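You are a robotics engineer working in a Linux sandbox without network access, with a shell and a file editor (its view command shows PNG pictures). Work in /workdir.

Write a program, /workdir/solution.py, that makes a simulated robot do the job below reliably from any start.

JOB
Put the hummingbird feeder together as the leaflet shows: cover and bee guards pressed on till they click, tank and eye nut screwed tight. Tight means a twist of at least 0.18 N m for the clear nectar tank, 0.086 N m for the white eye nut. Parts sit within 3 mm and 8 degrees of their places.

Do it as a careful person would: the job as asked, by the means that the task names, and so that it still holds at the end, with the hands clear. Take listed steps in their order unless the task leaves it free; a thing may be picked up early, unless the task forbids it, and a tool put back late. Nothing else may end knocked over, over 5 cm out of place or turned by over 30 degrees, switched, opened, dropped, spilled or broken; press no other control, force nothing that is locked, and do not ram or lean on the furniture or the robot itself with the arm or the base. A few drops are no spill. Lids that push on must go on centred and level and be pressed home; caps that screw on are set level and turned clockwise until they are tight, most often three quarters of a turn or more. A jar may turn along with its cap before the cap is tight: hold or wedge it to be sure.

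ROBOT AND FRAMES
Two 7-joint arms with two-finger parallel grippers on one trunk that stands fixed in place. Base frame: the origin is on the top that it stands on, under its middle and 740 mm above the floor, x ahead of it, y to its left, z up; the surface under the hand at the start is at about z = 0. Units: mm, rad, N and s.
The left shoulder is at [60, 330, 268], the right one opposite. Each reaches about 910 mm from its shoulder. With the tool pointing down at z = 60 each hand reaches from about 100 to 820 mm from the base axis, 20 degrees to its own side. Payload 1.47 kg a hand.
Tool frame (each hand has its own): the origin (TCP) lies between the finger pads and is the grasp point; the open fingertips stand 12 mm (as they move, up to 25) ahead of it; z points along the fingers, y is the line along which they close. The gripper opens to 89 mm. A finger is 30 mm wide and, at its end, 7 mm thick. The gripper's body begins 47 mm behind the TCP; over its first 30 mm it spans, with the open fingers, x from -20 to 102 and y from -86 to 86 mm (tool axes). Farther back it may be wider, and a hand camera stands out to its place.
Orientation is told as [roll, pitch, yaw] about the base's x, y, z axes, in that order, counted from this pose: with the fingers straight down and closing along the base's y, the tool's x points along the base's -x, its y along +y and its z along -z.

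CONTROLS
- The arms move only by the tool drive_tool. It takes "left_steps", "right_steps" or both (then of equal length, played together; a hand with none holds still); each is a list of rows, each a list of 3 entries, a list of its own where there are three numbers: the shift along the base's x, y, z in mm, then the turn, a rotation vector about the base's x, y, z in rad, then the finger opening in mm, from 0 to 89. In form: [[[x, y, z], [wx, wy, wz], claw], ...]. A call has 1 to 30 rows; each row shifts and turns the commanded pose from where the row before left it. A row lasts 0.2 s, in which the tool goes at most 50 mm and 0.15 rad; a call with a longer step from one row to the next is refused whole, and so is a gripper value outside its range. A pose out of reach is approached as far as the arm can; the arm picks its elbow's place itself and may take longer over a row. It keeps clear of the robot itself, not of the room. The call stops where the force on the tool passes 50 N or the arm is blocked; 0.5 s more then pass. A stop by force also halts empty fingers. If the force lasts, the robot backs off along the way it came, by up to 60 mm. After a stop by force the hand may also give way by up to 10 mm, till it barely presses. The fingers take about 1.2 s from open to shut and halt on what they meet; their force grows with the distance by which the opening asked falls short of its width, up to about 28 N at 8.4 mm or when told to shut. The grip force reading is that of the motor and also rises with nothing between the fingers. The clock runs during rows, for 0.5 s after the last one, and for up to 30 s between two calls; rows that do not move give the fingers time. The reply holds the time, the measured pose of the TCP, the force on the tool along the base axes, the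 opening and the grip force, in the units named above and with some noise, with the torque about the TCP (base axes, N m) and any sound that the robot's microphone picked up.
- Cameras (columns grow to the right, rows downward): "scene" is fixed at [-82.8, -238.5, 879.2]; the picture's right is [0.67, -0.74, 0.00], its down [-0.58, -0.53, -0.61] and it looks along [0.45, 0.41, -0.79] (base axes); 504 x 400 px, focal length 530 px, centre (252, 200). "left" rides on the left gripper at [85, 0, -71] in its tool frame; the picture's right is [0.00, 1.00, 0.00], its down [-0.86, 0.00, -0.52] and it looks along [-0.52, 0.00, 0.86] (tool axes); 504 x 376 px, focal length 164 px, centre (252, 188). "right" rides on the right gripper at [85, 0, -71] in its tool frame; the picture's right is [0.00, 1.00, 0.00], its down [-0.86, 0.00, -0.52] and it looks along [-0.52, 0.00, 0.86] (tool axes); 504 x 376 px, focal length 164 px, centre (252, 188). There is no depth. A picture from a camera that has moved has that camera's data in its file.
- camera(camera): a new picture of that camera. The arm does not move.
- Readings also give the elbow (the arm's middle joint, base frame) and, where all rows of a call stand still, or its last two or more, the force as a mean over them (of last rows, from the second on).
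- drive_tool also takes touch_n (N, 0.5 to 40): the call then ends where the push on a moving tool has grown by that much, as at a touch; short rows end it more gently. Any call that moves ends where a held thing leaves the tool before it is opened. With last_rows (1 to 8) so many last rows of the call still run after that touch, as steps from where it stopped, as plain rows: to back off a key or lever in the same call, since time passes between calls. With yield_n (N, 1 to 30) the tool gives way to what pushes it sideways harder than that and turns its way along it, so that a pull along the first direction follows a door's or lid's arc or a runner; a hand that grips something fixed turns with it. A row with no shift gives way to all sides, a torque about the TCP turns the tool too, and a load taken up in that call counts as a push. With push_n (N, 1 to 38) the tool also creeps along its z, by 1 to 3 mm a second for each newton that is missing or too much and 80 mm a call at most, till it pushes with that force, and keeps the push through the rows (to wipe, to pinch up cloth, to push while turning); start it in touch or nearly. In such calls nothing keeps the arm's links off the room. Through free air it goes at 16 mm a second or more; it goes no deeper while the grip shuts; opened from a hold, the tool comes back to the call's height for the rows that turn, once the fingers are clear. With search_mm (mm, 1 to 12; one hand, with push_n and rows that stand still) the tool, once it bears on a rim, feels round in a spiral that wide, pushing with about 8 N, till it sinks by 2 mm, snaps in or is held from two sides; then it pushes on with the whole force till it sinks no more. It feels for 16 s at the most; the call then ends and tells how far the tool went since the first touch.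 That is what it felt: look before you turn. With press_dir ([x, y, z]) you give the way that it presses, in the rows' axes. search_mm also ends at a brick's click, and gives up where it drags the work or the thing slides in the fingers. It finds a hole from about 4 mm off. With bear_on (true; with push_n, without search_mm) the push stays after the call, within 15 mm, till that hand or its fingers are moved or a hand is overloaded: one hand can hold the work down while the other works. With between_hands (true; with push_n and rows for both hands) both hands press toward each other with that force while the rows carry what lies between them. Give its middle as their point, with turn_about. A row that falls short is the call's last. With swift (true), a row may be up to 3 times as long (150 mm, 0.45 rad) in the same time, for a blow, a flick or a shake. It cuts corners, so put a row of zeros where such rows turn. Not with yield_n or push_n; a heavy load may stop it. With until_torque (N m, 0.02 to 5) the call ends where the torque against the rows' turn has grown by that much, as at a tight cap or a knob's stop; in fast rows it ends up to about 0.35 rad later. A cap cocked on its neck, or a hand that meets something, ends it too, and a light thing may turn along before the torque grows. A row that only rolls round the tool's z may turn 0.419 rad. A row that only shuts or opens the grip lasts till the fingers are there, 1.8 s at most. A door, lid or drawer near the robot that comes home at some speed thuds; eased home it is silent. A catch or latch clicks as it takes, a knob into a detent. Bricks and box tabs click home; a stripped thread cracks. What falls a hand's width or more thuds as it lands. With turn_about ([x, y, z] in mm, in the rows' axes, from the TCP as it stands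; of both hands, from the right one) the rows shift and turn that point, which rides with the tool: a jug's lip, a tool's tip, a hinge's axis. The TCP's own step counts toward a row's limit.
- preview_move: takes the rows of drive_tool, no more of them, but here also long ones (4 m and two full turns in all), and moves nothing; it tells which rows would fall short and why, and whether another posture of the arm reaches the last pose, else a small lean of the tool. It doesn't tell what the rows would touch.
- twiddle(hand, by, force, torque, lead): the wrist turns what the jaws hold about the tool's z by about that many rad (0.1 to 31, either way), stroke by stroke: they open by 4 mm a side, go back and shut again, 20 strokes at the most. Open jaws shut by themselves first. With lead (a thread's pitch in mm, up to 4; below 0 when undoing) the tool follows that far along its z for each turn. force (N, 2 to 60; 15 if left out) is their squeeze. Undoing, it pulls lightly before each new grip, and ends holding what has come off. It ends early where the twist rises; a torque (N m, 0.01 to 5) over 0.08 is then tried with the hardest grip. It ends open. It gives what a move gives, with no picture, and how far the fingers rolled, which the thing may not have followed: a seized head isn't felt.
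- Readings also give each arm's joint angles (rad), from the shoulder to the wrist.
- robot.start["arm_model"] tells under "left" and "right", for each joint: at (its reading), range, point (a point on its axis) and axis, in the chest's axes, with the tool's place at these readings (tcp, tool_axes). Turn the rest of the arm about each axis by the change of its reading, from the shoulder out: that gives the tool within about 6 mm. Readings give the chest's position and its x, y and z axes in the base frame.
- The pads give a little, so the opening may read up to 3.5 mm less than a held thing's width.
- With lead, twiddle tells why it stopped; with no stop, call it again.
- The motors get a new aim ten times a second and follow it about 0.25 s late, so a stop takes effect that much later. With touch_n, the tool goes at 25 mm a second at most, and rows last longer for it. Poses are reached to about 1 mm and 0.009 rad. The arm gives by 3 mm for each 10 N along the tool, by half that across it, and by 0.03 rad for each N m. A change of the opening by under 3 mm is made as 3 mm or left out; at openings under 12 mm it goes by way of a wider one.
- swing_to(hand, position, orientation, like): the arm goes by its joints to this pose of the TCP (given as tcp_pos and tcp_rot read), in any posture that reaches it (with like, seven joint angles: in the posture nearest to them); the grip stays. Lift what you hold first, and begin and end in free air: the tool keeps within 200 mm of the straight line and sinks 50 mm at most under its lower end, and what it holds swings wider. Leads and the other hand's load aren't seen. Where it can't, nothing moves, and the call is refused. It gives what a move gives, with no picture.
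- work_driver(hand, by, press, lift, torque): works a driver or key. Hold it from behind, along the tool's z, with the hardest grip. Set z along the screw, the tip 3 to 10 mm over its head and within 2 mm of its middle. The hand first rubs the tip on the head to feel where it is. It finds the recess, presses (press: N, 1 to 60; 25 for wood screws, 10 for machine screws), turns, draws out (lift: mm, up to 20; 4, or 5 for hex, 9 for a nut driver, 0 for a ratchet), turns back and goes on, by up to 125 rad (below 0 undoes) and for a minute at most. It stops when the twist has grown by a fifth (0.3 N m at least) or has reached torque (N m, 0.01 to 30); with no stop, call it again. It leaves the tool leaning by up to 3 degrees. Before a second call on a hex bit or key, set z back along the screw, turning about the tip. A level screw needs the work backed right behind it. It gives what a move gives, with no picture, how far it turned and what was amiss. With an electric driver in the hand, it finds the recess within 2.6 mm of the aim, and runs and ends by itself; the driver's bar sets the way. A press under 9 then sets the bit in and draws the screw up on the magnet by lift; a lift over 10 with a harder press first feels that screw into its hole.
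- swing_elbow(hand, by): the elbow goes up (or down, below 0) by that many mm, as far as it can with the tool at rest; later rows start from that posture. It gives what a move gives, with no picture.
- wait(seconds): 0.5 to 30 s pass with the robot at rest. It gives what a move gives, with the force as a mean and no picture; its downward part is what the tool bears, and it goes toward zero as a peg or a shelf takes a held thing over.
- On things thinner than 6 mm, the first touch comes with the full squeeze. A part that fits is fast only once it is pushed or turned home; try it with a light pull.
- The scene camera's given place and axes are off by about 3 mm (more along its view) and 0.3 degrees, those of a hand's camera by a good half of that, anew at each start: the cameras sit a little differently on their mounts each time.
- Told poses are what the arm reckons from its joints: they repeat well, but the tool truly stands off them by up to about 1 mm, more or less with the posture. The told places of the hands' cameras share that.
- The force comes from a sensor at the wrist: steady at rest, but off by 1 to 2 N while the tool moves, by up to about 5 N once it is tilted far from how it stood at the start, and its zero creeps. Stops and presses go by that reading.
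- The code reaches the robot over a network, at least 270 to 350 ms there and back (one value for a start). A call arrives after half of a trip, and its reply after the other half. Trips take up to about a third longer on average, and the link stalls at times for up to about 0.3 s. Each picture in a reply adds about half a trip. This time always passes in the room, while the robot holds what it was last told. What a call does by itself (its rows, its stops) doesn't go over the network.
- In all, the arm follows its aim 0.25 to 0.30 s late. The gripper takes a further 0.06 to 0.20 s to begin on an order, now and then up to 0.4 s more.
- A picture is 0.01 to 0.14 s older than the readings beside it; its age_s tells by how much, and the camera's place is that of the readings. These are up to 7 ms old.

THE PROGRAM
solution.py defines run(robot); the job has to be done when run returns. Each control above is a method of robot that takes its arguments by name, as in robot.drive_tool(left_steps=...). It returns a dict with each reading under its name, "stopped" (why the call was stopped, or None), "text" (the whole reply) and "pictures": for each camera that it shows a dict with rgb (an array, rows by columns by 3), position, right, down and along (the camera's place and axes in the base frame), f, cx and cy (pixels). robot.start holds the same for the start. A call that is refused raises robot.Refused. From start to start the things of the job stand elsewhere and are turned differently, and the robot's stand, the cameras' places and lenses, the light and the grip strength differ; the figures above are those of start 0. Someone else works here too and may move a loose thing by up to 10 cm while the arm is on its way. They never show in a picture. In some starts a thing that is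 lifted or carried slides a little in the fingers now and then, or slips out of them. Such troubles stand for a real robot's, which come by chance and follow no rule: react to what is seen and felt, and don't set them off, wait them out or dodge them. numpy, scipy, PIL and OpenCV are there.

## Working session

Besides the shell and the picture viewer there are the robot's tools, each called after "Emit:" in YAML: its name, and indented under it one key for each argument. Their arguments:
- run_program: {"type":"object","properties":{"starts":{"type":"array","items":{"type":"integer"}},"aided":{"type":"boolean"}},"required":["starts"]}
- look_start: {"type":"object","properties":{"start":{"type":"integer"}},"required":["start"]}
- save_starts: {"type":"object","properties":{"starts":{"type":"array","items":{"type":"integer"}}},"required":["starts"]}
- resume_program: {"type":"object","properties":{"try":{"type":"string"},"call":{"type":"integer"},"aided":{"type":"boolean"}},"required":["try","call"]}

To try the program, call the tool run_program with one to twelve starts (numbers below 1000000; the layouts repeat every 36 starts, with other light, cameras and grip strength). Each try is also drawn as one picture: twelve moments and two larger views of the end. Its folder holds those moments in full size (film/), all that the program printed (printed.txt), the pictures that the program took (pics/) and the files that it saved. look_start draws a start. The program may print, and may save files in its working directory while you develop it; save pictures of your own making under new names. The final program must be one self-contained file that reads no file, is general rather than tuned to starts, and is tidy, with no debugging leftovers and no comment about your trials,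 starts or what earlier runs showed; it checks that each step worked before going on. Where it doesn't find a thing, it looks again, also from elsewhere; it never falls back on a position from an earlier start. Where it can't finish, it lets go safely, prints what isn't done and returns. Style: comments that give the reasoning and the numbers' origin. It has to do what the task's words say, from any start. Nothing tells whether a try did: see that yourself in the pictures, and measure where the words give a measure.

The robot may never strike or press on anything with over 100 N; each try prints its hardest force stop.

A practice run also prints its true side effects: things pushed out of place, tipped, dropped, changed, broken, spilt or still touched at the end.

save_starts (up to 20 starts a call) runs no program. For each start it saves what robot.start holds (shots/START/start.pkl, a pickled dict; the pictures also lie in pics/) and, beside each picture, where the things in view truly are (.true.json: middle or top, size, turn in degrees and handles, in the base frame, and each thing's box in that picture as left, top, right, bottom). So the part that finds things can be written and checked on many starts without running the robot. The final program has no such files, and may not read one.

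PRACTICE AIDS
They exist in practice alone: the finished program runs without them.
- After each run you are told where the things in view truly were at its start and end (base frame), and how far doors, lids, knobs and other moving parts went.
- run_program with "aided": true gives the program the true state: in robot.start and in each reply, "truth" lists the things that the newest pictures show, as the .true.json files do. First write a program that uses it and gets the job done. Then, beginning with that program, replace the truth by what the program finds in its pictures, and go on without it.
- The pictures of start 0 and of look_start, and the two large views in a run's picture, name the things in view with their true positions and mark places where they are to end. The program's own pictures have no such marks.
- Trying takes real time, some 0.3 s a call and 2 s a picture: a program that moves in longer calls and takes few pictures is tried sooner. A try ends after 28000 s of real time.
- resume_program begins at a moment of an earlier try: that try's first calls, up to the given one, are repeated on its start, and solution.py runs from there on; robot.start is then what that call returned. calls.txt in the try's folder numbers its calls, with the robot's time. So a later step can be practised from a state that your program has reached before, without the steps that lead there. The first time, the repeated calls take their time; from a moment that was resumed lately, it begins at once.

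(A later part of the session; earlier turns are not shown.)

```bash
cd /workdir && cat src/40_vision*
```

```text
# ======================================================================================
# Seeing. Things are found by their colour and outline and then measured by fitting their
# model's edges to the pictures.
# ======================================================================================

# For each colour, a mix of red, green and blue that is high on it and low on all else nearby.
CONTRAST = {"red": (1, -1, 0), "green": (-1, 1, 0), "yellow": (0, 1, -1), "white": (0, 0, 1),
            "wood": (1.5, 0, -0.5), "paper": (1, 0, -1)}
GRID = 4        # px: what hides the table is worked out on a grid this coarse
SQUARE = np.ones((2, 2), np.uint8)


def ramp(x, zero_at, one_at):
    return np.clip((x - zero_at) / (one_at - zero_at), 0, 1)


def sample(image, uv, mode=cv2.INTER_LINEAR):
    """The image at the pixel positions uv (rows, columns, 2); 0 outside it."""
    uv = np.clip(uv, -1e4, 1e4).astype(np.float32)
    return cv2.remap(image, uv[..., 0], uv[..., 1], mode)


class Table:
    """The table's top: a rectangle with corners low and high in the level frame X."""

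    def __init__(self, X, low, high):
        self.X, self.low, self.high = X, low, high

    def inside(self, points):
        """How far the points lie inside its edge."""
        xy = apply(inv(self.X), points)[..., :2]
        return np.minimum(xy - self.low, self.high - xy).min(-1)


class Picture:
    """A picture with the place of its camera. mount: the error of a hand camera's seat (shift
    and turn, tool axes), shared by all its pictures so that a calibration reaches them all."""

    def __init__(self, shot, robot_shapes, tool=None, opening=89.0, mount=None):
        self.rgb = np.asarray(shot["rgb"], np.float32)
        self.size = np.array(self.rgb.shape[1::-1])
        self.f, self.centre = shot["f"], np.array([shot["cx"], shot["cy"]]) - 0.5
        axes = np.array([shot["right"], shot["down"], shot["along"]], float).T
        self.told = pose(shot["position"], Rotation.from_matrix(axes).as_matrix())
        self.tool, self.mount, self.robot_shapes = tool, mount, robot_shapes
        self.own = []       # the hand in front of its own camera
        if tool is not None:
            boxes = np.r_[finger_boxes(opening), HAND_BOXES[:3]]
            self.own = [(Mesh([box(*b) for b in boxes]), tool)]
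        self.table, self.cache = None, {}
        self.place()

    def place(self):
        self.eye, self.axes = self.told[:3, 3], self.told[:3, :3]
        if self.tool is not None:
            R = self.tool[:3, :3]
            self.eye, self.axes = self.eye + R @ self.mount[:3], rot(R @ self.mount[3:]) @ self.axes

    def in_hand(self):
        """The same picture with the tool's frame for the base frame."""
        twin, back = copy.copy(self), inv(self.tool)
        twin.eye, twin.axes = apply(back, self.eye), back[:3, :3] @ self.axes
        twin.own = [(self.own[0][0], np.eye(4))]
        return twin

    def project(self, points):
        q = (points - self.eye) @ self.axes
        return q[..., :2] / np.maximum(q[..., 2:], 1e-3) * self.f + self.centre

    def rays(self, uv):
        flat = (np.asarray(uv, float) - self.centre) / self.f
        return np.concatenate([flat, np.ones_like(flat[..., :1])], -1) @ self.axes.T

    def on_plane(self, uv, z):
        rays = self.rays(uv)
        return self.eye + rays * (z - self.eye[2]) / np.minimum(rays[..., 2:], -1e-6)

    def contains(self, uv, border=3):
        return ((uv > border) & (uv < self.size - 1 - border)).all(-1)

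    def depth(self, mesh, X, rays):
        return mesh.depth(apply(inv(X), self.eye), rays @ X[:3, :3])

    def kept(self, key, make):
        if key not in self.cache:
            self.cache[key] = make()
        return self.cache[key]

    def contrast(self, colour):
        mix = CONTRAST.get(colour, (1 / 3, 1 / 3, 1 / 3))
        return self.kept(("contrast", colour), lambda: self.rgb @ np.array(mix, np.float32))

    def open_view(self, leaflet=None):
        """1 where the picture looks down past the robot (and the leaflet), else 0."""
        def make():
            u, v = np.meshgrid(*(np.arange(GRID / 2, n, GRID) for n in self.size))
            rays = self.rays(np.stack([u, v], -1)).reshape(-1, 3)
            rays /= np.linalg.norm(rays, axis=1)[:, None]
            hidden = rays[:, 2] > -0.2
            for mesh, X in self.own + ([] if leaflet is None else [(LEAFLET.mesh, leaflet)]):
                hidden |= np.isfinite(self.depth(mesh, X, rays))
            for *centre, radius in self.robot_shapes:
                ball = centre - self.eye
                if norm(ball) > radius + 15:
                    hidden |= rays @ ball > math.sqrt(ball @ ball - radius ** 2)
            hidden = cv2.dilate(hidden.reshape(u.shape).astype(np.uint8), np.ones((3, 3), np.uint8))
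            return 1 - cv2.resize(hidden, tuple(map(int, self.size)),
                                  interpolation=cv2.INTER_NEAREST).astype(np.float32)
        return self.kept(("open", None if leaflet is None else leaflet.tobytes()), make)

    def tones(self):
        """log(red / green), log(green / blue) and log(blue), each less that of the grey table,
        which takes out the camera's exposure and colour cast. The last is scaled up where the
        picture is so bright that white can't rise as far over the table as it usually does."""
        def make():
            rgb = cv2.GaussianBlur(self.rgb, (0, 0), 0.6) + 6
            some = rgb[::3, ::3]
            grey = ((some.min(2) > 0.75 * some.max(2)) & (some.max(2) < 215)
                    & (self.open_view()[::3, ::3] > 0))
            if self.table is not None:      # other tables stand near by, and some are greyish too
                uv = np.stack(np.meshgrid(*(np.arange(0, n, 3) for n in self.size)), -1)
                ours = grey & (self.table.inside(self.on_plane(uv, 0)) > 0)
                grey = ours if ours.sum() > 200 else grey
            table = np.median(some[grey], 0) if grey.sum() > 200 else np.full(3, 100, np.float32)
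            r, g, b = cv2.split(np.log(rgb / table))
            return r - g, g - b, b * max(1.0, 0.55 / math.log(261 / table[2]))
        return self.kept("tones", make)

    def share(self, colour):
        """How far each pixel has that colour, 0 to 1. The bounds lie between the tones measured
        on the things: white (0, 0.05, 0.8), wood (0.1, 0.26, 0.4), yellow (0.2, 1.0, -0.8), green
        (-0.55, 0.45, -0.6), red (over 1, about 0) and the table (0, 0, -0.3 to 0.2)."""
        def make():
            a, b, light = self.tones()
            if colour == "red":
                return ramp(a, 0.5, 0.85) * ramp(b, 0.65, 0.45)
            if colour == "green":
                return ramp(a, -0.12, -0.26) * ramp(b, 0.0, 0.12)
            if colour == "yellow":
                return ramp(b, 0.4, 0.65) * ramp(a, 0.6, 0.45) * ramp(a, -0.12, 0.0)
            if colour == "white":
                return ramp(light, 0.22, 0.45) * ramp(np.abs(a), 0.25, 0.15) * ramp(a + b, 0.25, 0.16)
            if colour == "wood":        # in a bright picture its top is burnt out to white
                return np.maximum(ramp(self.rgb[..., 1], 235, 250), ramp(a + b, 0.14, 0.24)
                                  * ramp(a, 0.6, 0.45) * ramp(a, -0.1, -0.04) * ramp(b, 0.7, 0.5))
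            if colour == "paper":
                return (ramp(a + b, 0.1, 0.18) * ramp(a, 0.5, 0.35) * ramp(a, 0.0, 0.04)
                        * ramp(b, 0.45, 0.35))
            return ramp(np.abs(a), 0.16, 0.1) * ramp(np.abs(b), 0.18, 0.12) * ramp(light, 0.5, 0.35)
        return self.kept(("share", colour), make)

    def silhouette(self, things, grow):
        """1 where the things' outlines, grown by so many px, cover the picture."""
        mask = np.zeros(self.rgb.shape[:2], np.uint8)
        for thing in things:
            for solid in thing.kind.solids:
                points = apply(thing.X, solid.reshape(-1, 3))
                if ((points - self.eye) @ self.axes[:, 2]).min() > 5:
                    uv = np.clip(self.project(points), -3000, 3000).round().astype(np.int32)
                    cv2.fillConvexPoly(mask, cv2.convexHull(uv), 1)
        return cv2.dilate(mask, np.ones((2 * grow + 1,) * 2, np.uint8)).astype(np.float32)


def model_edges(kind, X, picture, hiders, creases):
    """Points on the edges that the picture should show: places, pixels, outward normals in the
    picture, and which of them lie on the thing's outline."""
    mesh = kind.mesh
    front = (mesh.normals * (mesh.quads[:, 0] - apply(inv(X), picture.eye))).sum(1) < 0
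    first, second = front[mesh.sides].T
    chosen = np.nonzero((first != second) | (first & second & mesh.sharp & creases))[0]
    ends = apply(X, mesh.ends[chosen])
    uv = picture.project(ends)
    seen = picture.contains(uv, -200).all(1)
    chosen, ends, along = chosen[seen], ends[seen], (uv[:, 1] - uv[:, 0])[seen]
    if not len(chosen):
        return np.zeros((0, 3)), np.zeros((0, 2)), np.zeros((0, 2)), np.zeros(0, bool)
    length = np.linalg.norm(along, axis=1) + 1e-9
    run = np.cumsum(length)
    at = np.arange(0.5, run[-1], max(1.5, run[-1] / 600))
    k = np.searchsorted(run, at)
    t = ((run[k] - at) / length[k])[:, None]
    points = ends[k, 0] * t + ends[k, 1] * (1 - t)
    normals = along[k, ::-1] * (-1, 1) / (length[k] * np.where(first[chosen[k]], 1, -1))[:, None]
    uv, rays = picture.project(points), points - picture.eye
    keep = picture.contains(uv)
    limit = 1 - 0.4 / np.linalg.norm(rays, axis=1)
    for other_mesh, Y in [(mesh, X)] + picture.own + hiders:
        keep[keep] = picture.depth(other_mesh, Y, rays[keep]) > limit[keep]
    points, uv, normals = points[keep], uv[keep], normals[keep]
    outline = np.isinf(picture.depth(mesh, X, picture.rays(uv + 1.2 * normals)))
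    keep = outline | creases
    return points[keep], uv[keep], normals[keep], outline[keep]


def picture_edges(picture, colour, uv, normals, outline, reach):
    """How far along each normal the nearest strong edge lies (px), and how much it counts.

    On the outline the thing's colour must fall off outward; inside, any step in brightness does."""
    steps = np.arange(-reach - 0.75, reach + 0.8, 0.25)
    line = uv[:, None] + normals[:, None] * steps[None, :, None]
    tint, light = (sample(picture.contrast(c), line, cv2.INTER_CUBIC) for c in (colour, None))
    fall = np.where(outline[:, None], tint[:, :-6] - tint[:, 6:],
                    np.abs(light[:, :-6] - light[:, 6:]))
    steps = steps[3:-3]
    peak = np.zeros(fall.shape, bool)
    peak[:, 1:-1] = (fall[:, 1:-1] >= fall[:, :-2]) & (fall[:, 1:-1] > fall[:, 2:])
    nearness = np.exp(-0.5 * (steps / np.where(outline, reach, 1.2)[:, None]) ** 2)
    j = np.clip(np.argmax(fall * peak * nearness, 1), 1, len(steps) - 2)
    row = np.arange(len(j))
    y0, y1, y2 = fall[row, j - 1], fall[row, j] * peak[row, j], fall[row, j + 1]
    offset = steps[j] + 0.25 * np.clip(0.5 * (y0 - y2) / np.minimum(y0 - 2 * y1 + y2, -1e-6), -1, 1)
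    usual = max(float(np.median(y1[outline])) if outline.any() else 0.0, 10.0)
    return offset, np.where(outline, ramp(y1, max(3.0, 0.15 * usual), usual), ramp(y1, 8, 30))


MOUNT_SPREAD = np.array([2, 2, 2, 0.004, 0.004, 0.004])     # of a hand camera's seat, as told


def fit(kind, X, pictures, spread=(20, 20, 20, 0.5, 0.5, 0.5), reaches=(5, 3, 2, 1.5), axes=None,
        others=(), mount=None):
    """Moves pose X till the model's edges lie on the pictures' edges (Gauss-Newton).

    spread: how far the middle and the turn may be expected to differ from X, along the given
    axes (else the base's). reaches: px searched in each round. With a mount, the camera's seat
    is fitted too. Gives the pose and the share of the outline that was found where expected."""
    start, bias, found = X, 0.0, 0.0
    frame = np.kron(np.eye(2), np.eye(3) if axes is None else axes)
    prior = frame @ np.diag(1 / np.square(np.asarray(spread, float))) @ frame.T
    middle = apply(X, kind.middle)
    hiders = [(t.kind.mesh, t.X) for t in others
              if norm(t.middle - middle) < t.kind.radius + kind.radius + 40]
    for reach in reaches:
        terms = []
        for picture in pictures:
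            points, uv, normals, outline = model_edges(kind, X, picture, hiders,
                                                       kind.creases and reach <= 2)
            if outline.sum() >= 8:
                offset, weight = picture_edges(picture, kind.colour, uv, normals, outline, reach)
                terms.append((picture, apply(inv(X), points), uv + normals * offset[:, None],
                              normals, outline, weight))
        if not terms:
            return X, 0.0
        for _ in range(3):
            # The unknowns: the pose (6), how much blur swells the outline (1), the mount (6).
            middle = apply(X, kind.middle)
            H, g = np.zeros((13, 13)), np.zeros(13)
            H[:6, :6], H[6, 6], H[7:, 7:] = prior, 1 / 0.15 ** 2, np.diag(MOUNT_SPREAD ** -2.0)
            g[:6] = prior @ np.r_[middle - apply(start, kind.middle),
                                  rotvec(X[:3, :3] @ start[:3, :3].T)]
            g[6] = H[6, 6] * bias
            if mount is not None:
                g[7:] = H[7:, 7:] @ mount
            hits = []
            for picture, local, edge, normals, outline, weight in terms:
                points = apply(X, local)
                q = (points - picture.eye) @ picture.axes
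                miss = ((picture.project(points) - edge) * normals).sum(1) + bias * outline
                slope = (np.c_[normals, -(normals * q[:, :2]).sum(1) / q[:, 2]]
                         * picture.f / q[:, 2:]) @ picture.axes.T
                J = np.c_[slope, np.cross(points - middle, slope), outline, np.zeros((len(q), 6))]
                if mount is not None:
                    R = picture.tool[:3, :3]
                    J[:, 7:] = -np.c_[slope @ R, np.cross(points - picture.eye, slope) @ R]
                # Neighbouring points err alike: a picture counts as 40 points good to 0.3 px.
                w = weight / (1 + (miss / (0.35 * reach)) ** 2) * min(1, 40 / len(q)) / 0.3 ** 2
                H += J.T @ (J * w[:, None])
                g += J.T @ (miss * w)
                hits.append(((np.abs(miss) < 1.0) & (weight > 0))[outline])
            step = -np.linalg.solve(H, g)
            X, bias = shifted(turned(X, step[3:6], middle), step[:3]), bias + step[6]
            if mount is not None:
                mount += step[7:]
                for picture in pictures:
                    picture.place()
            found = float(np.concatenate(hits).mean())
    return X, found


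def match(kind, guesses, near, reach, views):
    """Slides each guessed pose up to reach mm over the table and scores its outline against the
    pixels of its colour (overlap over union, nearby). views: (picture, mask of usable pixels).
    Gives (score, pose) at each guess's best place, the best first."""
    cell, z = kind.cell, near[2]
    slide = int(round(reach / cell))
    clouds = np.array([apply(X, kind.fine) for X in guesses])
    ring = np.ones((2 * round(max(4, 0.2 * min(kind.radius, 70)) / cell) + 1,) * 2, np.uint8)
    totals = np.zeros((len(guesses), 3, 2 * slide + 1, 2 * slide + 1), np.float32)
    for picture, usable in views:
        # Both the picture and the guesses are cast from the camera onto the plane at height z.
        eye = picture.eye
        scale = (eye[2] - z) / np.maximum(eye[2] - clouds[..., 2:], 0.4 * (eye[2] - z))
        cells = np.round((eye[:2] + (clouds[..., :2] - eye[:2]) * scale - near[:2]) / cell).astype(int)
        half = int(np.abs(cells).max()) + len(ring) // 2 + 1
        ticks = np.arange(-half - slide, half + slide + 1) * cell
        x, y = np.meshgrid(near[0] + ticks, near[1] + ticks)
        uv = picture.project(np.stack([x, y, np.full(x.shape, z)], -1))
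        known = sample(usable, uv)
        colour = sample(picture.share(kind.colour), uv) * known
        for total, spots in zip(totals, cells + half):
            shape = np.zeros((2 * half + 1,) * 2, np.float32)
            shape[spots[:, 1], spots[:, 0]] = 1
            shape = cv2.erode(cv2.dilate(shape, SQUARE, anchor=(0, 0)), SQUARE, anchor=(1, 1))
            total += np.array([cv2.matchTemplate(image, template, cv2.TM_CCORR) for image, template in
                               ((colour, shape), (known, shape),
                                (colour, cv2.dilate(shape, ring) - shape))]) / shape.sum()
    both, seen, beside = totals.transpose(1, 0, 2, 3)
    # Of an outline that is mostly hidden, the hidden part counts against it.
    scores = both / (np.maximum(seen, 0.6 * len(views)) + beside)
    out = []
    for X, score in zip(guesses, scores):
        j, i = np.unravel_index(score.argmax(), score.shape)
        out.append((float(score[j, i]), shifted(X, np.array([i - slide, j - slide, 0]) * cell)))
    return sorted(out, key=lambda pair: -pair[0])


def guesses_for(kind, near, lies=None):
    """Its poses at that place, for each way of lying and in yaw steps that move its ends little."""
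    out = []
    for d in kind.lies if lies is None else lies:
        fold = kind.fold if abs(d[2]) > 0.999 else 1
        count = math.ceil((24 if kind.radius < 40 else 60) / fold) if fold else 1
        out += [kind.lying(d, 2 * PI * k / (count * max(fold, 1)), near) for k in range(count)]
    return out


def find_leaflet(pictures):
    """The pose at which the most paper is seen on the leaflet's face, with none beside it and the
    table before it; None where there is no such pose."""
    y, s = (a.ravel() for a in np.meshgrid(np.linspace(-195, 195, 9), np.linspace(12, 286, 7)))
    face = apply(LEAFLET_FACE, np.c_[0 * y, y, s])
    s = np.linspace(20, 280, 5)
    round_it = apply(LEAFLET_FACE, np.r_[np.c_[0 * s, 0 * s - 235, s], np.c_[0 * s, 0 * s + 235, s],
                                         np.c_[0 * s, s * 1.4 - 210, 0 * s + 325]])
    before = np.c_[np.full(9, -25.0), np.linspace(-195, 195, 9), np.zeros(9)]
    maps = []
    for p in pictures:
        paper, seen = np.maximum(p.share("paper"), 0.4 * p.share("red")), p.open_view()
        maps.append([cv2.blur(m * seen, (5, 5)) for m in
                     (paper - 0.4, -paper, 1.5 * (p.share("table") - 0.6))])

    def scores(places, yaw):
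        total = 0
        for picture, three in zip(pictures, maps):
            for points, image in zip((face, round_it, before), three):
                world = places[:, None] + points @ rot(EZ * yaw).T
                total = total + sample(image, picture.project(world)).sum(1)
        return total

    def best(centre, span, step, yaws):
        x, y = (a.ravel() for a in np.meshgrid(*[np.arange(-span, span + 1, step)] * 2))
        places = centre + np.c_[x, y, 0 * x]
        table = np.array([scores(places, yaw) for yaw in yaws])
        i, j = np.unravel_index(table.argmax(), table.shape)
        return table[i, j], places[j], yaws[i]

    _, place, yaw = best(np.array([400.0, 0, 0]), 700, 35, np.arange(-PI, PI, 12 * DEG))
    _, place, yaw = best(place, 60, 10, yaw + np.arange(-15, 16, 3) * DEG)
    score, place, yaw = best(place, 12, 3, yaw + np.arange(-3, 4) * DEG)
    if score < 8:
        return None
    return fit(LEAFLET, pose(place, rot(EZ * yaw)), pictures, (8, 8, 0.1, 1e-3, 1e-3, 0.04),
               (8, 5, 3))[0]
```

```bash
cd /workdir && cat src/45_scene* src/50_rig*
```

```text
# ======================================================================================
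# What lies where
# ======================================================================================

ON_TABLE = (5, 5, 1.0, 0.01, 0.01, 0.3)     # how far a lying thing may be off its guessed pose
ANY_WAY = (5, 5, 5, 0.3, 0.3, 0.3)          # the same for one that is propped up on another
BELIEVED, CLEAR = 0.3, 0.5                  # ratings: it is there; its pose is beyond doubt
CLOSE = 280.0                               # a camera this near tells how a small part lies
TABLE_MIDDLE = np.array([350.0, 0, 0])      # of what the two arms reach
PROBES = np.array([(1, 0, 0), (-1, 0, 0), (0, 1, 0), (0, -1, 0), (0, 0, 0.5)])
ALL_WAYS = [unit(d) for d in itertools.product((-1, 0, 1), repeat=3) if any(d)]


class Chart:
    """A square of the table seen from above; each place is taken mostly from the nearest picture."""

    def __init__(self, pictures, leaflet, centre, half, cell, z=10.0):
        self.pictures, self.cell = pictures, cell
        ticks = np.arange(-half, half, cell)
        x, y = np.meshgrid(centre[0] + ticks, centre[1] + ticks)
        self.places = np.stack([x, y, np.full(x.shape, z)], -1)
        self.pixels = [p.project(self.places).astype(np.float32) for p in pictures]
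        self.weights = [sample(p.open_view(leaflet), uv)
                        * (500 / np.linalg.norm(self.places - p.eye, axis=-1)) ** 4
                        for p, uv in zip(pictures, self.pixels)]

    def of(self, image):
        """The chart of image(picture). Where no picture is within about a metre it fades to 0."""
        return (sum(sample(image(p), uv) * w for p, uv, w in zip(self.pictures, self.pixels, self.weights))
                / np.maximum(sum(self.weights), 0.1))

    def patches(self, mask):
        """The connected patches of a mask, each as the places that it covers."""
        count, labels = cv2.connectedComponents(mask.astype(np.uint8))
        places, labels = self.places[labels > 0], labels[labels > 0]
        return [places[labels == k] for k in range(1, count)]


class Scene:
    """The things on the table, kept up to date from the pictures."""

    def __init__(self):
        self.things, self.leaflet = [], None
        self.log = []
        self.table = None
        self.hints = []             # (colour, place) of patches that no thing accounts for

    def loose(self, kind):
        return [t for t in self.things if t.kind is kind and t.seat is None]

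    def missing(self):
        have = [t.kind for t in self.things]
        have += [BASIN, COVER] * have.count(BOWL)
        return [kind for kind in KINDS if have.count(kind) < kind.count]

    def chart_table(self, pictures):
        """The leaflet stands square on the table. From the place before it, the table goes on in
        each direction till there is a row with hardly any grey in it."""
        X = pose(TABLE_MIDDLE) if self.leaflet is None else self.leaflet @ pose((-250, 0, 0))
        for _ in range(2):      # the second time the pictures know which grey is the table's
            chart = Chart(pictures, self.leaflet, X[:3, 3], 1200, 10.0)
            grey = chart.of(lambda p: p.share("table")) > 0.6
            xy = apply(inv(X), chart.places)[..., :2]
            low, high = np.full(2, -250.0), np.full(2, 250.0)
            for k in (1, 0):
                band = (xy[..., 1 - k] > low[1 - k]) & (xy[..., 1 - k] < high[1 - k])
                rows = np.round(xy[..., k][band] / 12).astype(int) + 150
                bare = np.nonzero(np.bincount(rows, grey[band], 301) <= 0.15 * np.bincount(rows, None, 301))[0]
                low[k], high[k] = 12 * (bare[bare < 150].max() - 149), 12 * (bare[bare >= 150].min() - 151)
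            self.table = Table(X, low, high)
            for picture in pictures:
                picture.table = self.table
                picture.cache = {key: image for key, image in picture.cache.items() if key[0] == "open"}

    def on_table(self, place, margin):
        """Whether a place is that far from the table's edge and from the leaflet."""
        if self.table.inside(place) < margin:
            return False
        if self.leaflet is not None:
            x, y, _ = apply(inv(self.leaflet), place)
            if x > 15 - margin and abs(y) < 205 + margin:
                return False
        return True

    def views(self, points, pictures, others):
        """The nearest pictures in which most of the points are in plain sight."""
        out, middle = [], points.mean(0)
        for picture in sorted(pictures, key=lambda p: norm(p.eye - middle)):
            if len(out) == 3 or (len(out) == 2 and norm(picture.eye - middle) > 1.5 * norm(out[0].eye - middle)):
                break
            seen = sample(picture.open_view(self.leaflet), picture.project(points)[None])[0] > 0.5
            for t in others:
                if (t.middle[2] > middle[2] + 15
                        and segment_distances(picture.eye, middle, t.middle[None])[0] < t.kind.radius):
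                    seen &= picture.depth(t.kind.mesh, t.X, points - picture.eye) > 0.9
            if seen.mean() > 0.5:
                out.append(picture)
        return out

    def masks(self, kind, near, pictures, others):
        """Each picture with the pixels that show neither the robot nor another known thing."""
        out = []
        for picture in pictures:
            mask = picture.open_view(self.leaflet)
            for t in others:
                if norm(t.middle - near) < t.kind.radius + kind.radius + 60:
                    shown = 1 if t.kind.colour == kind.colour else picture.share(t.kind.colour)
                    mask = mask * (1 - picture.silhouette([t], 0) * shown)
            out.append((picture, mask))
        return out

    def rate(self, kind, X, pictures, others, spread=ON_TABLE):
        """Fits a pose and rates it, 0 to 1, by its overlap with its colour and the edges found."""
        X, found = fit(kind, X, pictures, spread, (3, 2, 1.5), others=others)
        thing = Thing(kind, X)
        masks = self.masks(kind, thing.middle, pictures, others)
        overlap = match(kind, [X], thing.middle, 0, masks)[0][0]
        thing.rating = found * overlap
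        thing.range = min(norm(p.eye - thing.middle) for p in pictures)
        thing.marks = (round(overlap, 2), round(found, 2), len(pictures))
        return thing

    def best_of(self, kind, guesses, near, reach, pictures, others, spread=ON_TABLE):
        """Fits the best matching guess for each way of lying, and the next best others that
        differ from those; gives their ratings."""
        ranked = match(kind, guesses, near, reach, self.masks(kind, near, pictures, others))
        good = [X for score, X in ranked if score >= max(0.25, 0.8 * ranked[0][0])]
        tried = list({kind.lie_of(X)[0]: X for X in good[::-1]}.values())
        for X in good:
            if len(tried) < 4 and all(kind.turn_between(X, Y) > 0.4 for Y in tried):
                tried.append(X)
        return [self.rate(kind, X, pictures, others, spread) for X in tried]

    def identify(self, kind, near, reach, pictures, others):
        """The thing of that kind that explains the pictures best within reach of a point."""
        guesses = guesses_for(kind, near)
        near = apply(guesses[-1], kind.middle)
        views = self.views(near + 0.5 * kind.radius * PROBES, pictures, others)
        if not views:
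            return None
        found = self.best_of(kind, guesses, near, reach, views, others)
        if (kind.radius < 35 and len(views) > 1 and norm(views[0].eye - near) < CLOSE
                and all(t.rating < CLEAR for t in found)):
            found += self.propped_up(kind, near, reach, views, others)
        # From afar, where they can't be told apart, the usual way of lying is the likelier.
        return max(found, key=lambda t: t.rating + 0.1 * (t.range > CLOSE and kind.lie_of(t.X)[0] == 0),
                   default=None)

    def standing_tank(self, near, pictures):
        """A standing tank is so tall that its patch on the chart lies far from its foot, which is
        where charts at several heights agree. It stands on the table or 5 mm higher, in the block."""
        charts = [Chart(pictures, self.leaflet, near, 200, 4.0, z) for z in (40, 75, 110)]
        white = np.min([chart.of(lambda p: p.share("white")) for chart in charts], 0)
        x, y, _ = charts[0].places.reshape(-1, 3)[cv2.blur(white, (9, 9)).argmax()]
        X = pose((x, y, 3))
        near = apply(X, TANK.middle)
        views = self.views(near + 0.5 * TANK.radius * PROBES, pictures, self.things)
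        return self.best_of(TANK, [X], near, 20, views, self.things, (5, 5, 3, 0.02, 0.02, 0.01)) if views else []

    def stand_tank(self):
        """Its foot is hard to see, so the height of a standing tank is taken from what it is on."""
        for tank in self.loose(TANK):
            if tank.X[2, 2] > 0.99 and tank.X[2, 3] < 10:
                held = any(norm((t.middle - tank.middle)[:2]) < 20 for t in self.loose(BLOCK))
                tank.X = shifted(tank.X, (5 * held - tank.X[2, 3]) * EZ)

    def propped_up(self, kind, near, reach, views, others):
        """Tries all ways of lying, at the height where the views' patches of colour coincide."""
        best, masks = (0.0, near), self.masks(kind, near, views, others)
        images = [p.share(kind.colour) * mask for p, mask in masks]
        for z in np.arange(6, 60, 3.0):
            chart = Chart(views, self.leaflet, near, kind.radius + 15, 1.5, z)
            both = np.min([sample(image, uv) for image, uv in zip(images, chart.pixels)], 0)
            if both.sum() > best[0]:
                best = (both.sum(), np.tensordot(both, chart.places, 2) / both.sum())
        if best[0] < 20:
            return []
        guesses = [shifted(X, best[1] - apply(X, kind.middle))
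                   for X in guesses_for(kind, near, kind.lies + ALL_WAYS)]
        found = self.best_of(kind, guesses, best[1], min(reach, 10), views, others, ANY_WAY)
        for thing in found:
            thing.rating -= 0.05        # more freedom fits a little better in any case
        return found

    def confirm(self, thing, pictures, anew=False):
        """Measures a known thing again if the pictures are good enough; forgets it if it is gone."""
        kind, others = thing.kind, [t for t in self.things if t is not thing]
        views = self.views(thing.middle + 0.5 * kind.radius * PROBES, pictures, others)
        if not views:
            return
        distance = norm(views[0].eye - thing.middle)
        masks = self.masks(kind, thing.middle, views, others)
        if not anew and (len(views) < 2 or distance > 0.8 * thing.range):
            if distance > 450 or match(kind, [thing.X], thing.middle, 3, masks)[0][0] > 0.25:
                return
        lying = kind.lie_of(thing.X)[1] < 0.1
        found = [self.rate(kind, thing.X, views, others, ON_TABLE if lying else ANY_WAY)]
        if thing.range > CLOSE or found[0].rating < max(CLEAR, 0.85 * thing.rating):
            found.append(self.identify(kind, thing.middle, 10, views, others))
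        best = max((t for t in found if t is not None), key=lambda t: t.rating)
        if best.rating < BELIEVED:
            self.things.remove(thing)
        else:
            thing.X, thing.rating, thing.range = best.X, best.rating, best.range
            thing.marks = best.marks

    def seeds(self, colour, chart):
        """(Middle, radius) of the patches of a colour that no known thing accounts for."""
        known = [t for t in self.things if t.kind.colour == colour or "wood" == colour
                 or (t.kind.colour, colour) == ("wood", "white")]
        mask = chart.of(lambda p: p.share(colour) * (1 - p.silhouette(known, 2))) > 0.35
        mask = cv2.morphologyEx(mask.astype(np.uint8), cv2.MORPH_CLOSE, np.ones((3, 3), np.uint8))
        least = 0.3 * min(kind.radius for kind in KINDS if kind.colour == colour)
        seeds = [(patch.mean(0), chart.cell * math.sqrt(len(patch) / PI)) for patch in chart.patches(mask)]
        return [(near, size) for near, size in seeds if least < size < 130 and self.on_table(near, 12)]

    def search(self, colour, chart):
        """Adds the things that the patches of one colour show; gives how many."""
        found, before = [], len(self.things)
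        for near, size in self.seeds(colour, chart):
            self.hints.append((colour, near))
            found += [self.identify(kind, near, 6 + size, chart.pictures, self.things) for kind in KINDS
                      if kind.colour == colour and 0.2 * kind.radius < size < 2 * kind.radius + 3]
            if colour in ("white", "wood") and size > 12 and TANK in self.missing():
                found += self.standing_tank(near, chart.pictures)
        found = [t for t in found if t is not None]
        self.log += found

        def belief(thing):      # one too many of a kind needs better proof
            return thing.rating - 0.2 * (thing.kind not in self.missing())

        while found and belief(max(found, key=belief)) > BELIEVED:
            best = max(found, key=belief)
            self.things.append(best)
            found = [t for t in found if norm((t.middle - best.middle)[:2])
                     > 0.5 * (t.kind.radius + best.kind.radius)]
        return len(self.things) - before

    def update(self, pictures, centre, half, target=None):
        """Checks the loose things round a place against the pictures and looks for new ones."""
        for thing in sorted(self.things, key=lambda t: t is not target):
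            if (thing.seat is None and thing.kind is not BOWL
                    and norm((thing.middle - centre)[:2]) < half + thing.kind.radius):
                self.confirm(thing, pictures, thing is target)
        chart = Chart(pictures, self.leaflet, centre, half, 1.5 if half < 300 else 3.0)
        for _ in range(3):      # things that touch make one patch and come to light in turn
            self.hints = []
            if not sum([self.search(c, chart) for c in ("wood", "red", "white", "green", "yellow")]):
                break
        self.stand_tank()


# ======================================================================================
# The robot's controls
# ======================================================================================

ROW_MM, ROW_RAD, ROWS = 48.0, 0.145, 30      # just under drive_tool's limits


class Rig:
    """Sends calls to the robot and keeps the newest readings."""

    def __init__(self, robot):
        self.robot, self.reply = robot, dict(robot.start)
        self.arms = {hand: Arm(robot.start, hand) for hand in HANDS}
        self.mounts = {hand: np.zeros(6) for hand in HANDS}
        self.asked = {hand: float(robot.start[hand + "_opening"]) for hand in HANDS}
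        self.sounds = []

    def call(self, control, **arguments):
        self.reply.update(getattr(self.robot, control)(**arguments))
        self.sounds += re.findall(r"heard: (.*)", self.reply["text"])
        return self.reply

    def read(self, hand, name):
        return np.array(self.reply[hand + "_" + name], float)

    def tool(self, hand):
        return pose(self.read(hand, "tcp_pos"),
                    Rotation.from_euler("xyz", self.read(hand, "tcp_rot")).as_matrix() @ DOWN)

    def joints(self, hand):
        return self.read(hand, "joint angles")

    def opening(self, hand):
        return float(self.read(hand, "opening"))

    def shapes(self, hand=None):
        """The robot as balls, widened to take in its cables, without the hand that looks."""
        wider = np.outer(LINK_OF > 0, (0, 0, 0, 16))
        return np.concatenate([MAST] + [(arm.balls(self.joints(h)) + wider)[(LINK_OF < 5) | (h != hand)]
                                        for h, arm in self.arms.items()])

    def picture(self, hand, shot=None):
        shot = shot or self.call("camera", camera=hand)["pictures"][hand]
        return Picture(shot, self.shapes(hand), self.tool(hand), self.opening(hand), self.mounts[hand])

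    def rows(self, hand, poses, mm=ROW_MM, rad=ROW_RAD, start=None):
        """The rows that lead through the poses, from start or else from the measured pose."""
        out, at = [], self.tool(hand) if start is None else start
        for T in poses:
            shift, turn = T[:3, 3] - at[:3, 3], rotvec(T[:3, :3] @ at[:3, :3].T)
            n = max(1, math.ceil(norm(shift) / mm), math.ceil(norm(turn) / rad))
            out += [[(shift / n).tolist(), (turn / n).tolist(), self.asked[hand]]] * n
            at = T
        return out

    def slide(self, hand, by, count):
        return [[(np.asarray(by, float) / count).tolist(), [0, 0, 0], self.asked[hand]] for _ in range(count)]

    def still(self, hand, count):
        return self.slide(hand, (0, 0, 0), count)

    def in_reach(self, hand, rows):
        try:
            return "fall short" not in self.call("preview_move", **{hand + "_steps": rows})["text"]
        except self.robot.Refused:
            return False

    def play(self, hand, rows, **options):
        """Runs rows; gives the reason if they were stopped."""
        for first in range(0, len(rows), ROWS):
            stopped = self.call("drive_tool", **{hand + "_steps": rows[first:first + ROWS]},
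                                **options)["stopped"]
            if stopped:
                return stopped
        return None

    def drive(self, hand, poses, mm=ROW_MM, rad=ROW_RAD, **options):
        return self.play(hand, self.rows(hand, poses, mm, rad), **options)

    def stand(self, hand, count, **options):
        return self.play(hand, self.still(hand, count), **options)

    def fingers(self, hand, opening):
        self.asked[hand] = float(np.clip(opening, 0, 89))
        self.stand(hand, 1)

    def settle_at(self, hand, T, within=0.45):
        """A move ends up to 1 mm off, by chance; it is repeated till it ends nearer."""
        for _ in range(4):
            at = self.tool(hand)
            off = (at - T)[:3, 3]
            if norm(off[:2]) < within and abs(off[2]) < 1.2 and norm(rotvec(inv(T) @ at)) < 0.015:
                return
            self.drive(hand, [T])

    def twist(self, hand):
        """The torque about the vertical on the resting tool: the mean of the last reading and a
        new one, each good to 0.01 N m."""
        last = self.read(hand, "ft_torque")[2]
        return float(last + self.call("wait", seconds=0.5)[hand + "_ft_torque"][2]) / 2
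```

```bash
cd /workdir && cat src/60_plan*
```

```text
# ======================================================================================
# Planning: what is in the way, how to get past it and how to take hold of a part
# ======================================================================================

FAR = 40.0          # gaps wider than this are not worked out
ROOMY = np.array([14.0, 20.0])      # the gaps that the hand and the arm keep on their way
RAILING = 240.0     # the railing and its posts stand about 260 mm behind the leaflet's foot
# The leaflet stands like a tent; this is its front and back.
TENT = Kind("leaflet", "paper", LEAFLET.solids + [box(150, 215, -210, 210, 0, 262)], 1, (0, 0, 0), [])


class Room:
    """All that one arm, its hand and its load have to keep clear of. fixed: the rest of the robot."""

    def __init__(self, arm, fixed, things, leaflet):
        self.arm, self.fixed, self.leaflet = arm, fixed, leaflet
        self.things = list(things) + ([] if leaflet is None else [Thing(TENT, leaflet)])
        self.middles = np.array([t.middle for t in self.things]).reshape(-1, 3)
        self.radii = np.array([t.kind.radius for t in self.things])

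    def behind(self, points):
        """How far the points are from the railing."""
        return np.inf if self.leaflet is None else RAILING - apply(inv(self.leaflet), points)[..., 0]

    def gap(self, X, boxes):
        """The distance between boxes at pose X and the things or the railing."""
        to_local = inv(X)
        gap = min(FAR, np.min(self.behind(apply(X, box_corners(boxes)))))
        near = box_distances(boxes, apply(to_local, self.middles)) < self.radii + FAR
        for k in np.nonzero(near.any(0))[0]:
            thing = self.things[k]
            cloud = apply(to_local @ thing.X, thing.kind.cloud)
            # The leaflet is measured less well than the parts, and its points lie farther apart.
            gap = min(gap, box_distances(boxes[near[:, k]], cloud).min() - 10 * (thing.kind is TENT))
        return float(gap)

    def hand_gap(self, T, opening, shut_to=None):
        """As gap, for the hand. Its body is known less exactly than its fingers, by 4 mm."""
        boxes = hand_boxes(opening, shut_to)
        boxes[-len(HAND_BOXES):] += (-4, 4) * 3
        return self.gap(T, boxes) if lowest(T, boxes) > 0.5 else -np.inf

    def arm_gap(self, T, load=None):
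        """The narrowest gap that the arm leaves to the robot and the room when its tool is at T.
        The elbow may stand a little otherwise than planned, so things are given 15 mm more."""
        q = self.arm.posture(T)
        if q is None:
            return -np.inf
        balls = self.arm.balls(q)
        links = balls[(LINK_OF >= 2) & (LINK_OF < 5)][2:]       # the first two sit on the shoulder
        gaps = [(links[:, 2] - links[:, 3]).min() - 15, (self.behind(links[:, :3]) - links[:, 3]).min(),
                ball_gaps(balls, balls)[CAN_MEET].min(), ball_gaps(balls[LINK_OF >= 2], self.fixed).min()]
        for k in np.nonzero((ball_gaps(links, np.c_[self.middles, self.radii]) < FAR + 15).any(0))[0]:
            cloud = apply(self.things[k].X, self.things[k].kind.cloud)
            gaps.append(ball_gaps(links, np.c_[cloud, np.zeros(len(cloud))]).min() - 15)
        if load is not None:
            body = placed(load.G @ inv(T), np.r_[self.fixed, balls[LINK_OF <= 2]])
            gaps.append((box_distances(load.kind.box, body[:, :3]) - body[:, 3]).min())
        return float(min(gaps))

    def gaps(self, T, opening, load=None):
        """The gaps of the hand, with what it holds, and of the arm."""
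        gap = self.hand_gap(T, opening)
        if load is not None:
            X = T @ inv(load.G)
            gap = min(gap, self.gap(X, load.kind.box), apply(X, load.kind.hull)[:, 2].min() + 2)
        return np.clip((gap, self.arm_gap(T, load)), -10, FAR)

    def allows(self, T, opening, load=None):
        return bool((self.gaps(T, opening, load) >= ROOMY).all())


def span(a, b):
    """About how far any point of the hand goes between two polar poses (see Arm.polar)."""
    d = b - a
    return norm(d[:3] * ((a[1] + b[1]) / 2, 1, 1)) + 120 * abs(d[0] + d[3]) + 200 * norm(d[4:])


class Router:
    """Finds free ways from the tool pose start (in posture q) to goal, as lists of polar poses.
    A straight line between those is an arc about the shoulder, so it neither crosses the arm's
    foot nor winds up the last joint."""

    def __init__(self, room, start, q, goal, opening, load):
        self.room, self.arm, self.hand = room, room.arm, (opening, load)
        self.ends = [self.arm.polar(T, q if planned is None else planned)
                     for T, planned in ((T, self.arm.posture(T)) for T in (start, goal))]
        self.at_ends = [room.gaps(T, opening, load) for T in (start, goal)]
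        self.wanted = ROOMY

    def reach(self, a, b):
        """The last free pose on the line from a to b. The way's ends may lie close to things;
        from there on the gaps have to widen by 1 mm in 20."""
        length, done, step = span(a, b), 0.0, 8.0
        while done < length:
            v = a + (b - a) * min(1.0, (done + step) / length)
            least = np.min([self.wanted] + [gaps - 2 + 0.05 * span(v, end)
                                            for gaps, end in zip(self.at_ends, self.ends)], 0)
            gaps = self.room.gaps(self.arm.pose_at(*v), *self.hand)
            if (gaps < least).any():
                return a + (b - a) * done / length
            done, step = done + step, max(gaps.min(), 8.0)
        return b

    def free(self, *way):
        return all(self.reach(a, b) is b for a, b in zip(way, way[1:]))

    def climb(self, end, z):
        """The way from one end to height z: straight up, or first back along the fingers."""
        T = self.arm.pose_at(*end)
        for by in (0, 70, 150):
            via = self.arm.polar(backed(T, by))
            via[3] = end[3] + wrap(via[3] - end[3])
            way = [end, via, np.r_[via[:2], max(z, via[2]), via[3:]]]
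            if self.free(*way):
                return way
        return None

    def plain_ways(self):
        """Straight if it is near, else up, over and down, the lowest first."""
        a, b = self.ends
        if norm((b - a)[:3] * (a[1], 1, 1)) < 130 and self.free(a, b):
            yield [a, b]
        for z in max(a[2], b[2]) + np.array([0, 30, 70, 120, 180, 260]):
            first = self.climb(a, z)
            last = first and self.climb(b, z)
            if last and self.free(first[-1], last[-1]):
                yield first + last[::-1]

    def any_way(self, random):
        """Grows a tree of free lines from each end, toward random poses, till the two meet."""
        azimuths = sorted(end[0] for end in self.ends)
        low = np.array([azimuths[0] - 0.7, 150, 50, -2.5, -0.5, -0.5])
        high = np.array([azimuths[1] + 0.7, 650, 480, 2.5, 0.5, 0.5])
        trees = [[[end]] for end in self.ends]      # each branch is the whole way from its root

        def grow(tree, aim, loose):
            branch = min(tree, key=lambda way: span(way[-1], aim))
            aim = np.where(loose, aim, branch[-1]) if not loose.all() else aim
            tip = self.reach(branch[-1], aim)
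            if tip is aim or span(branch[-1], tip) > 15:
                tree.append(branch + [tip])
                return tip
            return None

        for k in range(500):
            tip = grow(trees[k % 2], random.uniform(low, high), random.random(6) < 0.6)
            if tip is not None and grow(trees[1 - k % 2], tip, np.ones(6, bool)) is tip:
                way, short = trees[0][-1] + trees[1][-1][-2::-1], [0]
                while short[-1] < len(way) - 1:     # leave out the corners that aren't needed
                    at = short[-1]
                    short.append(next((n for n in range(len(way) - 1, at + 1, -1)
                                       if self.free(way[at], way[n])), at + 1))
                return [way[n] for n in short]
        return None

    def ways(self):
        """The ways to try, each as a list of legs and each leg as a list of tool poses."""
        def found():
            yield from itertools.islice(self.plain_ways(), 3)
            for seed, more in enumerate((0, 12, 25)):
                self.wanted = ROOMY + (0, more)
                way = self.any_way(np.random.default_rng(seed))
                if way is None:
                    return
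                yield way

        for way in found():
            legs = [np.linspace(a, b, 1 + math.ceil(span(a, b) / 45))[1:]
                    for a, b in zip(way, way[1:]) if span(a, b) > 0.01]
            yield [[self.arm.pose_at(*v) for v in leg] for leg in legs or [way[-1:]]]


def lowest(T, boxes):
    return float((box_corners(boxes) @ T[2, :3]).min() + T[2, 3])


def backed(T, by):
    """The tool's pose T drawn back along its fingers."""
    return shifted(T, -by * T[:3, 2])


def open_for(width):
    """The opening that leaves 6 mm on each side of a part."""
    return min(89.0, width + 12)


class Grasps:
    """All ways to hold one kind of part: each grip, from each side in steps of 7.5 degrees, at
    several places on the pads. G is the tool's pose in the part's frame."""

    made = {}

    @classmethod
    def of(cls, kind):
        if kind not in cls.made:
            cls.made[kind] = cls(kind)
        return cls.made[kind]

    def __init__(self, kind):
        self.kind, self.checked = kind, {}
        rows = []
        ways = itertools.product(kind.grips, (1, -1), np.arange(48) * PI / 24)
        for (middle, axis, width, reach, cost), sign, angle in ways:
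            y = sign * unit(axis)
            z = rot(y * angle) @ (-EZ if abs(y[2]) < 0.5 else EX)
            R = np.c_[np.cross(y, z), y, z]
            # The pad covers the grip by 4 mm at least; its middle, back from the tip, holds best.
            edge = 11 + reach
            for across, depth in itertools.product((0, -5, 5, -9, 9, -edge, edge),
                                                   (4 - reach, 5, 7, 10, 15)):
                G = pose(np.array(middle) - R @ (across, 0, tip_z(width) - depth), R)
                rows.append((G, width, cost + (across / 12) ** 2 + 0.12 * max(0, 10 - depth)
                             + 0.004 * depth))
        self.G, self.width, self.cost = (np.array(x) for x in zip(*rows))
        self.tips = np.array([tip_z(w) for w in self.width])

    def fits(self, k):
        if k not in self.checked:
            self.checked[k] = clasps(self.kind, self.G[k], self.width[k])
        return self.checked[k]


def clasps(kind, G, width):
    """Whether nothing but the pads' faces touches the part when the hand holds it at G."""
    gaps = box_distances(hand_boxes(open_for(width), width + 3), apply(inv(G), kind.cloud)).min(1)
    return gaps.min() > 0.6


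def lean_of(T):
    """The angle between the fingers and straight down."""
    return np.arccos(np.clip(-T[..., 2, 2], -1, 1))


LIFT = 22.0             # takes the tank out of its block
MAX_LEAN = 58 * DEG     # beyond it the wrist comes down to the table


class Seat:
    """A place in the feeder. entry: the height over it at which the part comes free.
    lean: how far the hand may lean there. screwed: the part is turned about the tool's axis."""

    def __init__(self, kind, X, entry, lean=25 * DEG, screwed=False, twins=True):
        self.X, self.entry, self.lean, self.screwed = X, entry, lean, screwed
        self.poses = [X @ S for S in (kind.spins(24) if twins else [np.eye(4)])]

    def bound(self, grasps):
        """For each grasp, the least that it can cost here."""
        lean = lean_of(grasps.G)
        usable = lean < self.lean
        if self.screwed:
            usable = (lean < DEG) & (np.linalg.norm(grasps.G[:, :2, 3], axis=1) < 0.1)
        return np.where(usable, (lean / (20 * DEG)) ** 2, np.inf)

    def options(self, G, width):
        """(Cost beyond the bound, the part's pose) for a hand that holds the part at G."""
        return [(0.0, X) for X in self.poses]


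class Spot:
    """A place on the table, where the part is to lie with direction d pointing down."""

    entry, screwed = 12.0, False

    def __init__(self, kind, d, xy):
        self.kind, self.xy = kind, xy
        self.lie = kind.lie_of(kind.lying(d, 0, xy))[0]
        self.downs = np.array([S[:3, :3] @ d for S in kind.spins(24)])

    def lean(self, G):
        """How far a hand that holds the part at G has to lean for it to lie so."""
        return math.acos(min(1.0, (self.downs @ G[:3, 2]).max()))

    def bound(self, grasps):
        lean = np.arccos(np.clip((grasps.G[:, :3, 2] @ self.downs.T).max(1), -1, 1))
        return (np.minimum(lean, MAX_LEAN) / (50 * DEG)) ** 2 + np.maximum(lean - MAX_LEAN, 0) * 2

    def options(self, G, width):
        """Where the hand can't turn a small part all the way, it lets go where the part will
        topple the rest, and a little over the table if the fingers would reach it first."""
        kind, small = self.kind, self.kind.radius < 35
        lie = self.downs[(self.downs @ G[:3, 2]).argmax()]
        lean, axis = angle_between(lie, G[:3, 2]), unit(np.cross(lie, G[:3, 2]))
        boxes, least = hand_boxes(open_for(width), width), max(0.0, lean - MAX_LEAN)
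        best = (np.inf, None, None)
        for short in np.arange(least, min(lean, 75 * DEG) + 1e-6, 6 * DEG):
            d, beyond = (rot(axis * a) @ lie for a in (short, short + 12 * DEG))
            if short > 0 and not (small and kind.falls_to(beyond) == self.lie):
                break
            drop = max(0.0, 2.0 - lowest(kind.lying(d, 0, self.xy) @ G, boxes))
            cost = 2 * (short - least) + 0.25 * drop
            if drop <= (12 if small else 0) and cost < best[0]:
                best = (cost, d, drop)
        cost, d, drop = best
        return [] if d is None else [(cost, shifted(kind.lying(d, k * PI / 12, self.xy), drop * EZ))
                                     for k in range(24)]


class Plan:
    """With which hand and grasp a part is taken (tool pose: pick) and where it is let go."""

    def __init__(self, cost, hand, G, width, pick, rest, goal):
        self.cost, self.hand, self.G, self.width = cost, hand, G, width
        self.pick, self.rest, self.goal = pick, rest, goal


class Planner:
    """Searches the grasps of one part with one hand, from the most promising on.
    least: the narrowest gap that the fingers may leave to other things."""

    def __init__(self, room, hand, kind, least=1.0):
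        self.room, self.hand, self.kind, self.arm, self.least = room, hand, kind, room.arm, least
        self.reached, self.checks = {}, 0

    def arm_cost(self, poses):
        """The cost of the postures for poses, kept for others within a few mm and degrees."""
        key = np.round(np.array(poses)[:, :3, 1:] * (15, 15, 1 / 25)).astype(int).tobytes()
        if key not in self.reached:
            cost = 0.0
            for T in poses:
                q = self.arm.posture(T)
                if q is None:
                    cost = np.inf
                    break
                # Near a joint's end, stretched, or with a straight wrist, it moves less surely.
                cost = max(cost, 0.1 * (q[6] / 2.9) ** 2 + 0.8 * (q[6] / 2.9) ** 10
                           + 4 * max(0, q[3] - 2.9) + 2 * max(0, 1.1 - q[3])
                           + 2 * abs(q[4]) * max(0, 0.5 - abs(q[5])))
            self.reached[key] = cost
        return self.reached[key]

    def hand_cost(self, poses, width):
        """The cost of narrow gaps at these poses."""
        self.checks += 1
        cost = 0.0
        for T in poses:
            gap = self.room.hand_gap(T, open_for(width), width)
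            arm_gap = self.room.arm_gap(T) if gap >= self.least else 0
            if arm_gap < 3:
                return np.inf
            cost = max(cost, 0.12 * (4 - gap), 0.07 * (25 - arm_gap))
        return cost

    def best_rest(self, goal, G, width, below=np.inf, like=None):
        """The cheapest pose in which to leave the part at the goal: (cost, pose). It costs a
        little to differ from the pose like."""
        ranked = []
        for k, (cost, X) in enumerate(goal.options(G, width)):
            T = X @ G
            cost += self.arm_cost([T, shifted(T, (goal.entry + 45) * EZ)])
            if like is not None:
                cost += 0.5 * norm(rotvec(inv(like) @ X)) + 0.01 * norm((X - like)[:3, 3])
            if goal.screwed:        # wound up for a long first stroke
                cost += 0.3 * abs(self.arm.polar(T)[3] - 2.2)
            elif isinstance(goal, Spot) and self.kind.fold == 1:
                # Left crosswise, it can be taken again with the hand either way round.
                cost += 0.3 * abs(math.cos(self.arm.polar(T)[3]))
            ranked.append((cost, k, X))
        best = (below, None)
        for cost, _, X in sorted(ranked):
            if cost >= best[0]:
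                break
            cost += self.hand_cost([X @ G, shifted(X @ G, goal.entry * EZ)], width)
            if cost < best[0]:
                best = (cost, X)
        return best if best[1] is not None else (np.inf, None)

    def plan(self, X, goals, barred=()):
        """The cheapest plan from pose X to one of the goals (all of one type), or None.
        barred: tool poses at which the part is not to be taken again."""
        grasps, best = Grasps.of(self.kind), None
        picks = np.array([X @ S for S in self.kind.spins(24)])[:, None] @ grasps.G
        up = picks[..., 2, :]
        tips = (up[..., 3] + up[..., 2] * grasps.tips - 15 * np.abs(up[..., 0])
                - (grasps.width / 2 + 13) * np.abs(up[..., 1]))
        lean = lean_of(picks)
        bounds = np.where((lean < MAX_LEAN) & (tips > 1.4),
                          (lean / (50 * DEG)) ** 2 + 0.15 * np.maximum(0, 2.5 - tips), np.inf)
        fixed = grasps.cost + goals[0].bound(grasps)
        total = fixed + bounds.min(0)
        for k in np.argsort(total):
            below = np.inf if best is None else best.cost - 0.03
            if total[k] >= below or self.checks > (5000 if best is None else 600):
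                break
            if not grasps.fits(k):
                continue
            G, width = grasps.G[k], grasps.width[k]
            ranked = sorted((bounds[v, k] + self.arm_cost([T, backed(T, 70)]), v)
                            for v, T in enumerate(picks[:, k]) if bounds[v, k] < np.inf)
            if fixed[k] + ranked[0][0] >= below:
                continue
            cost, pick = below - fixed[k], None
            for least, v in ranked:
                T = picks[v, k]
                if least < cost and all(norm(rotvec(inv(B) @ T)) > 0.3 or norm((B - T)[:3, 3]) > 20 for B in barred):
                    total_cost = least + self.hand_cost([T, shifted(T, LIFT * EZ)], width)
                    if total_cost < cost:
                        cost, pick = total_cost, T
            if pick is None:
                continue
            for goal in goals:
                below = np.inf if best is None else best.cost
                more, rest = self.best_rest(goal, G, width, below - fixed[k] - cost)
                if rest is not None:
                    best = Plan(fixed[k] + cost + more, self.hand, G, width, pick, rest, goal)
        return best
```

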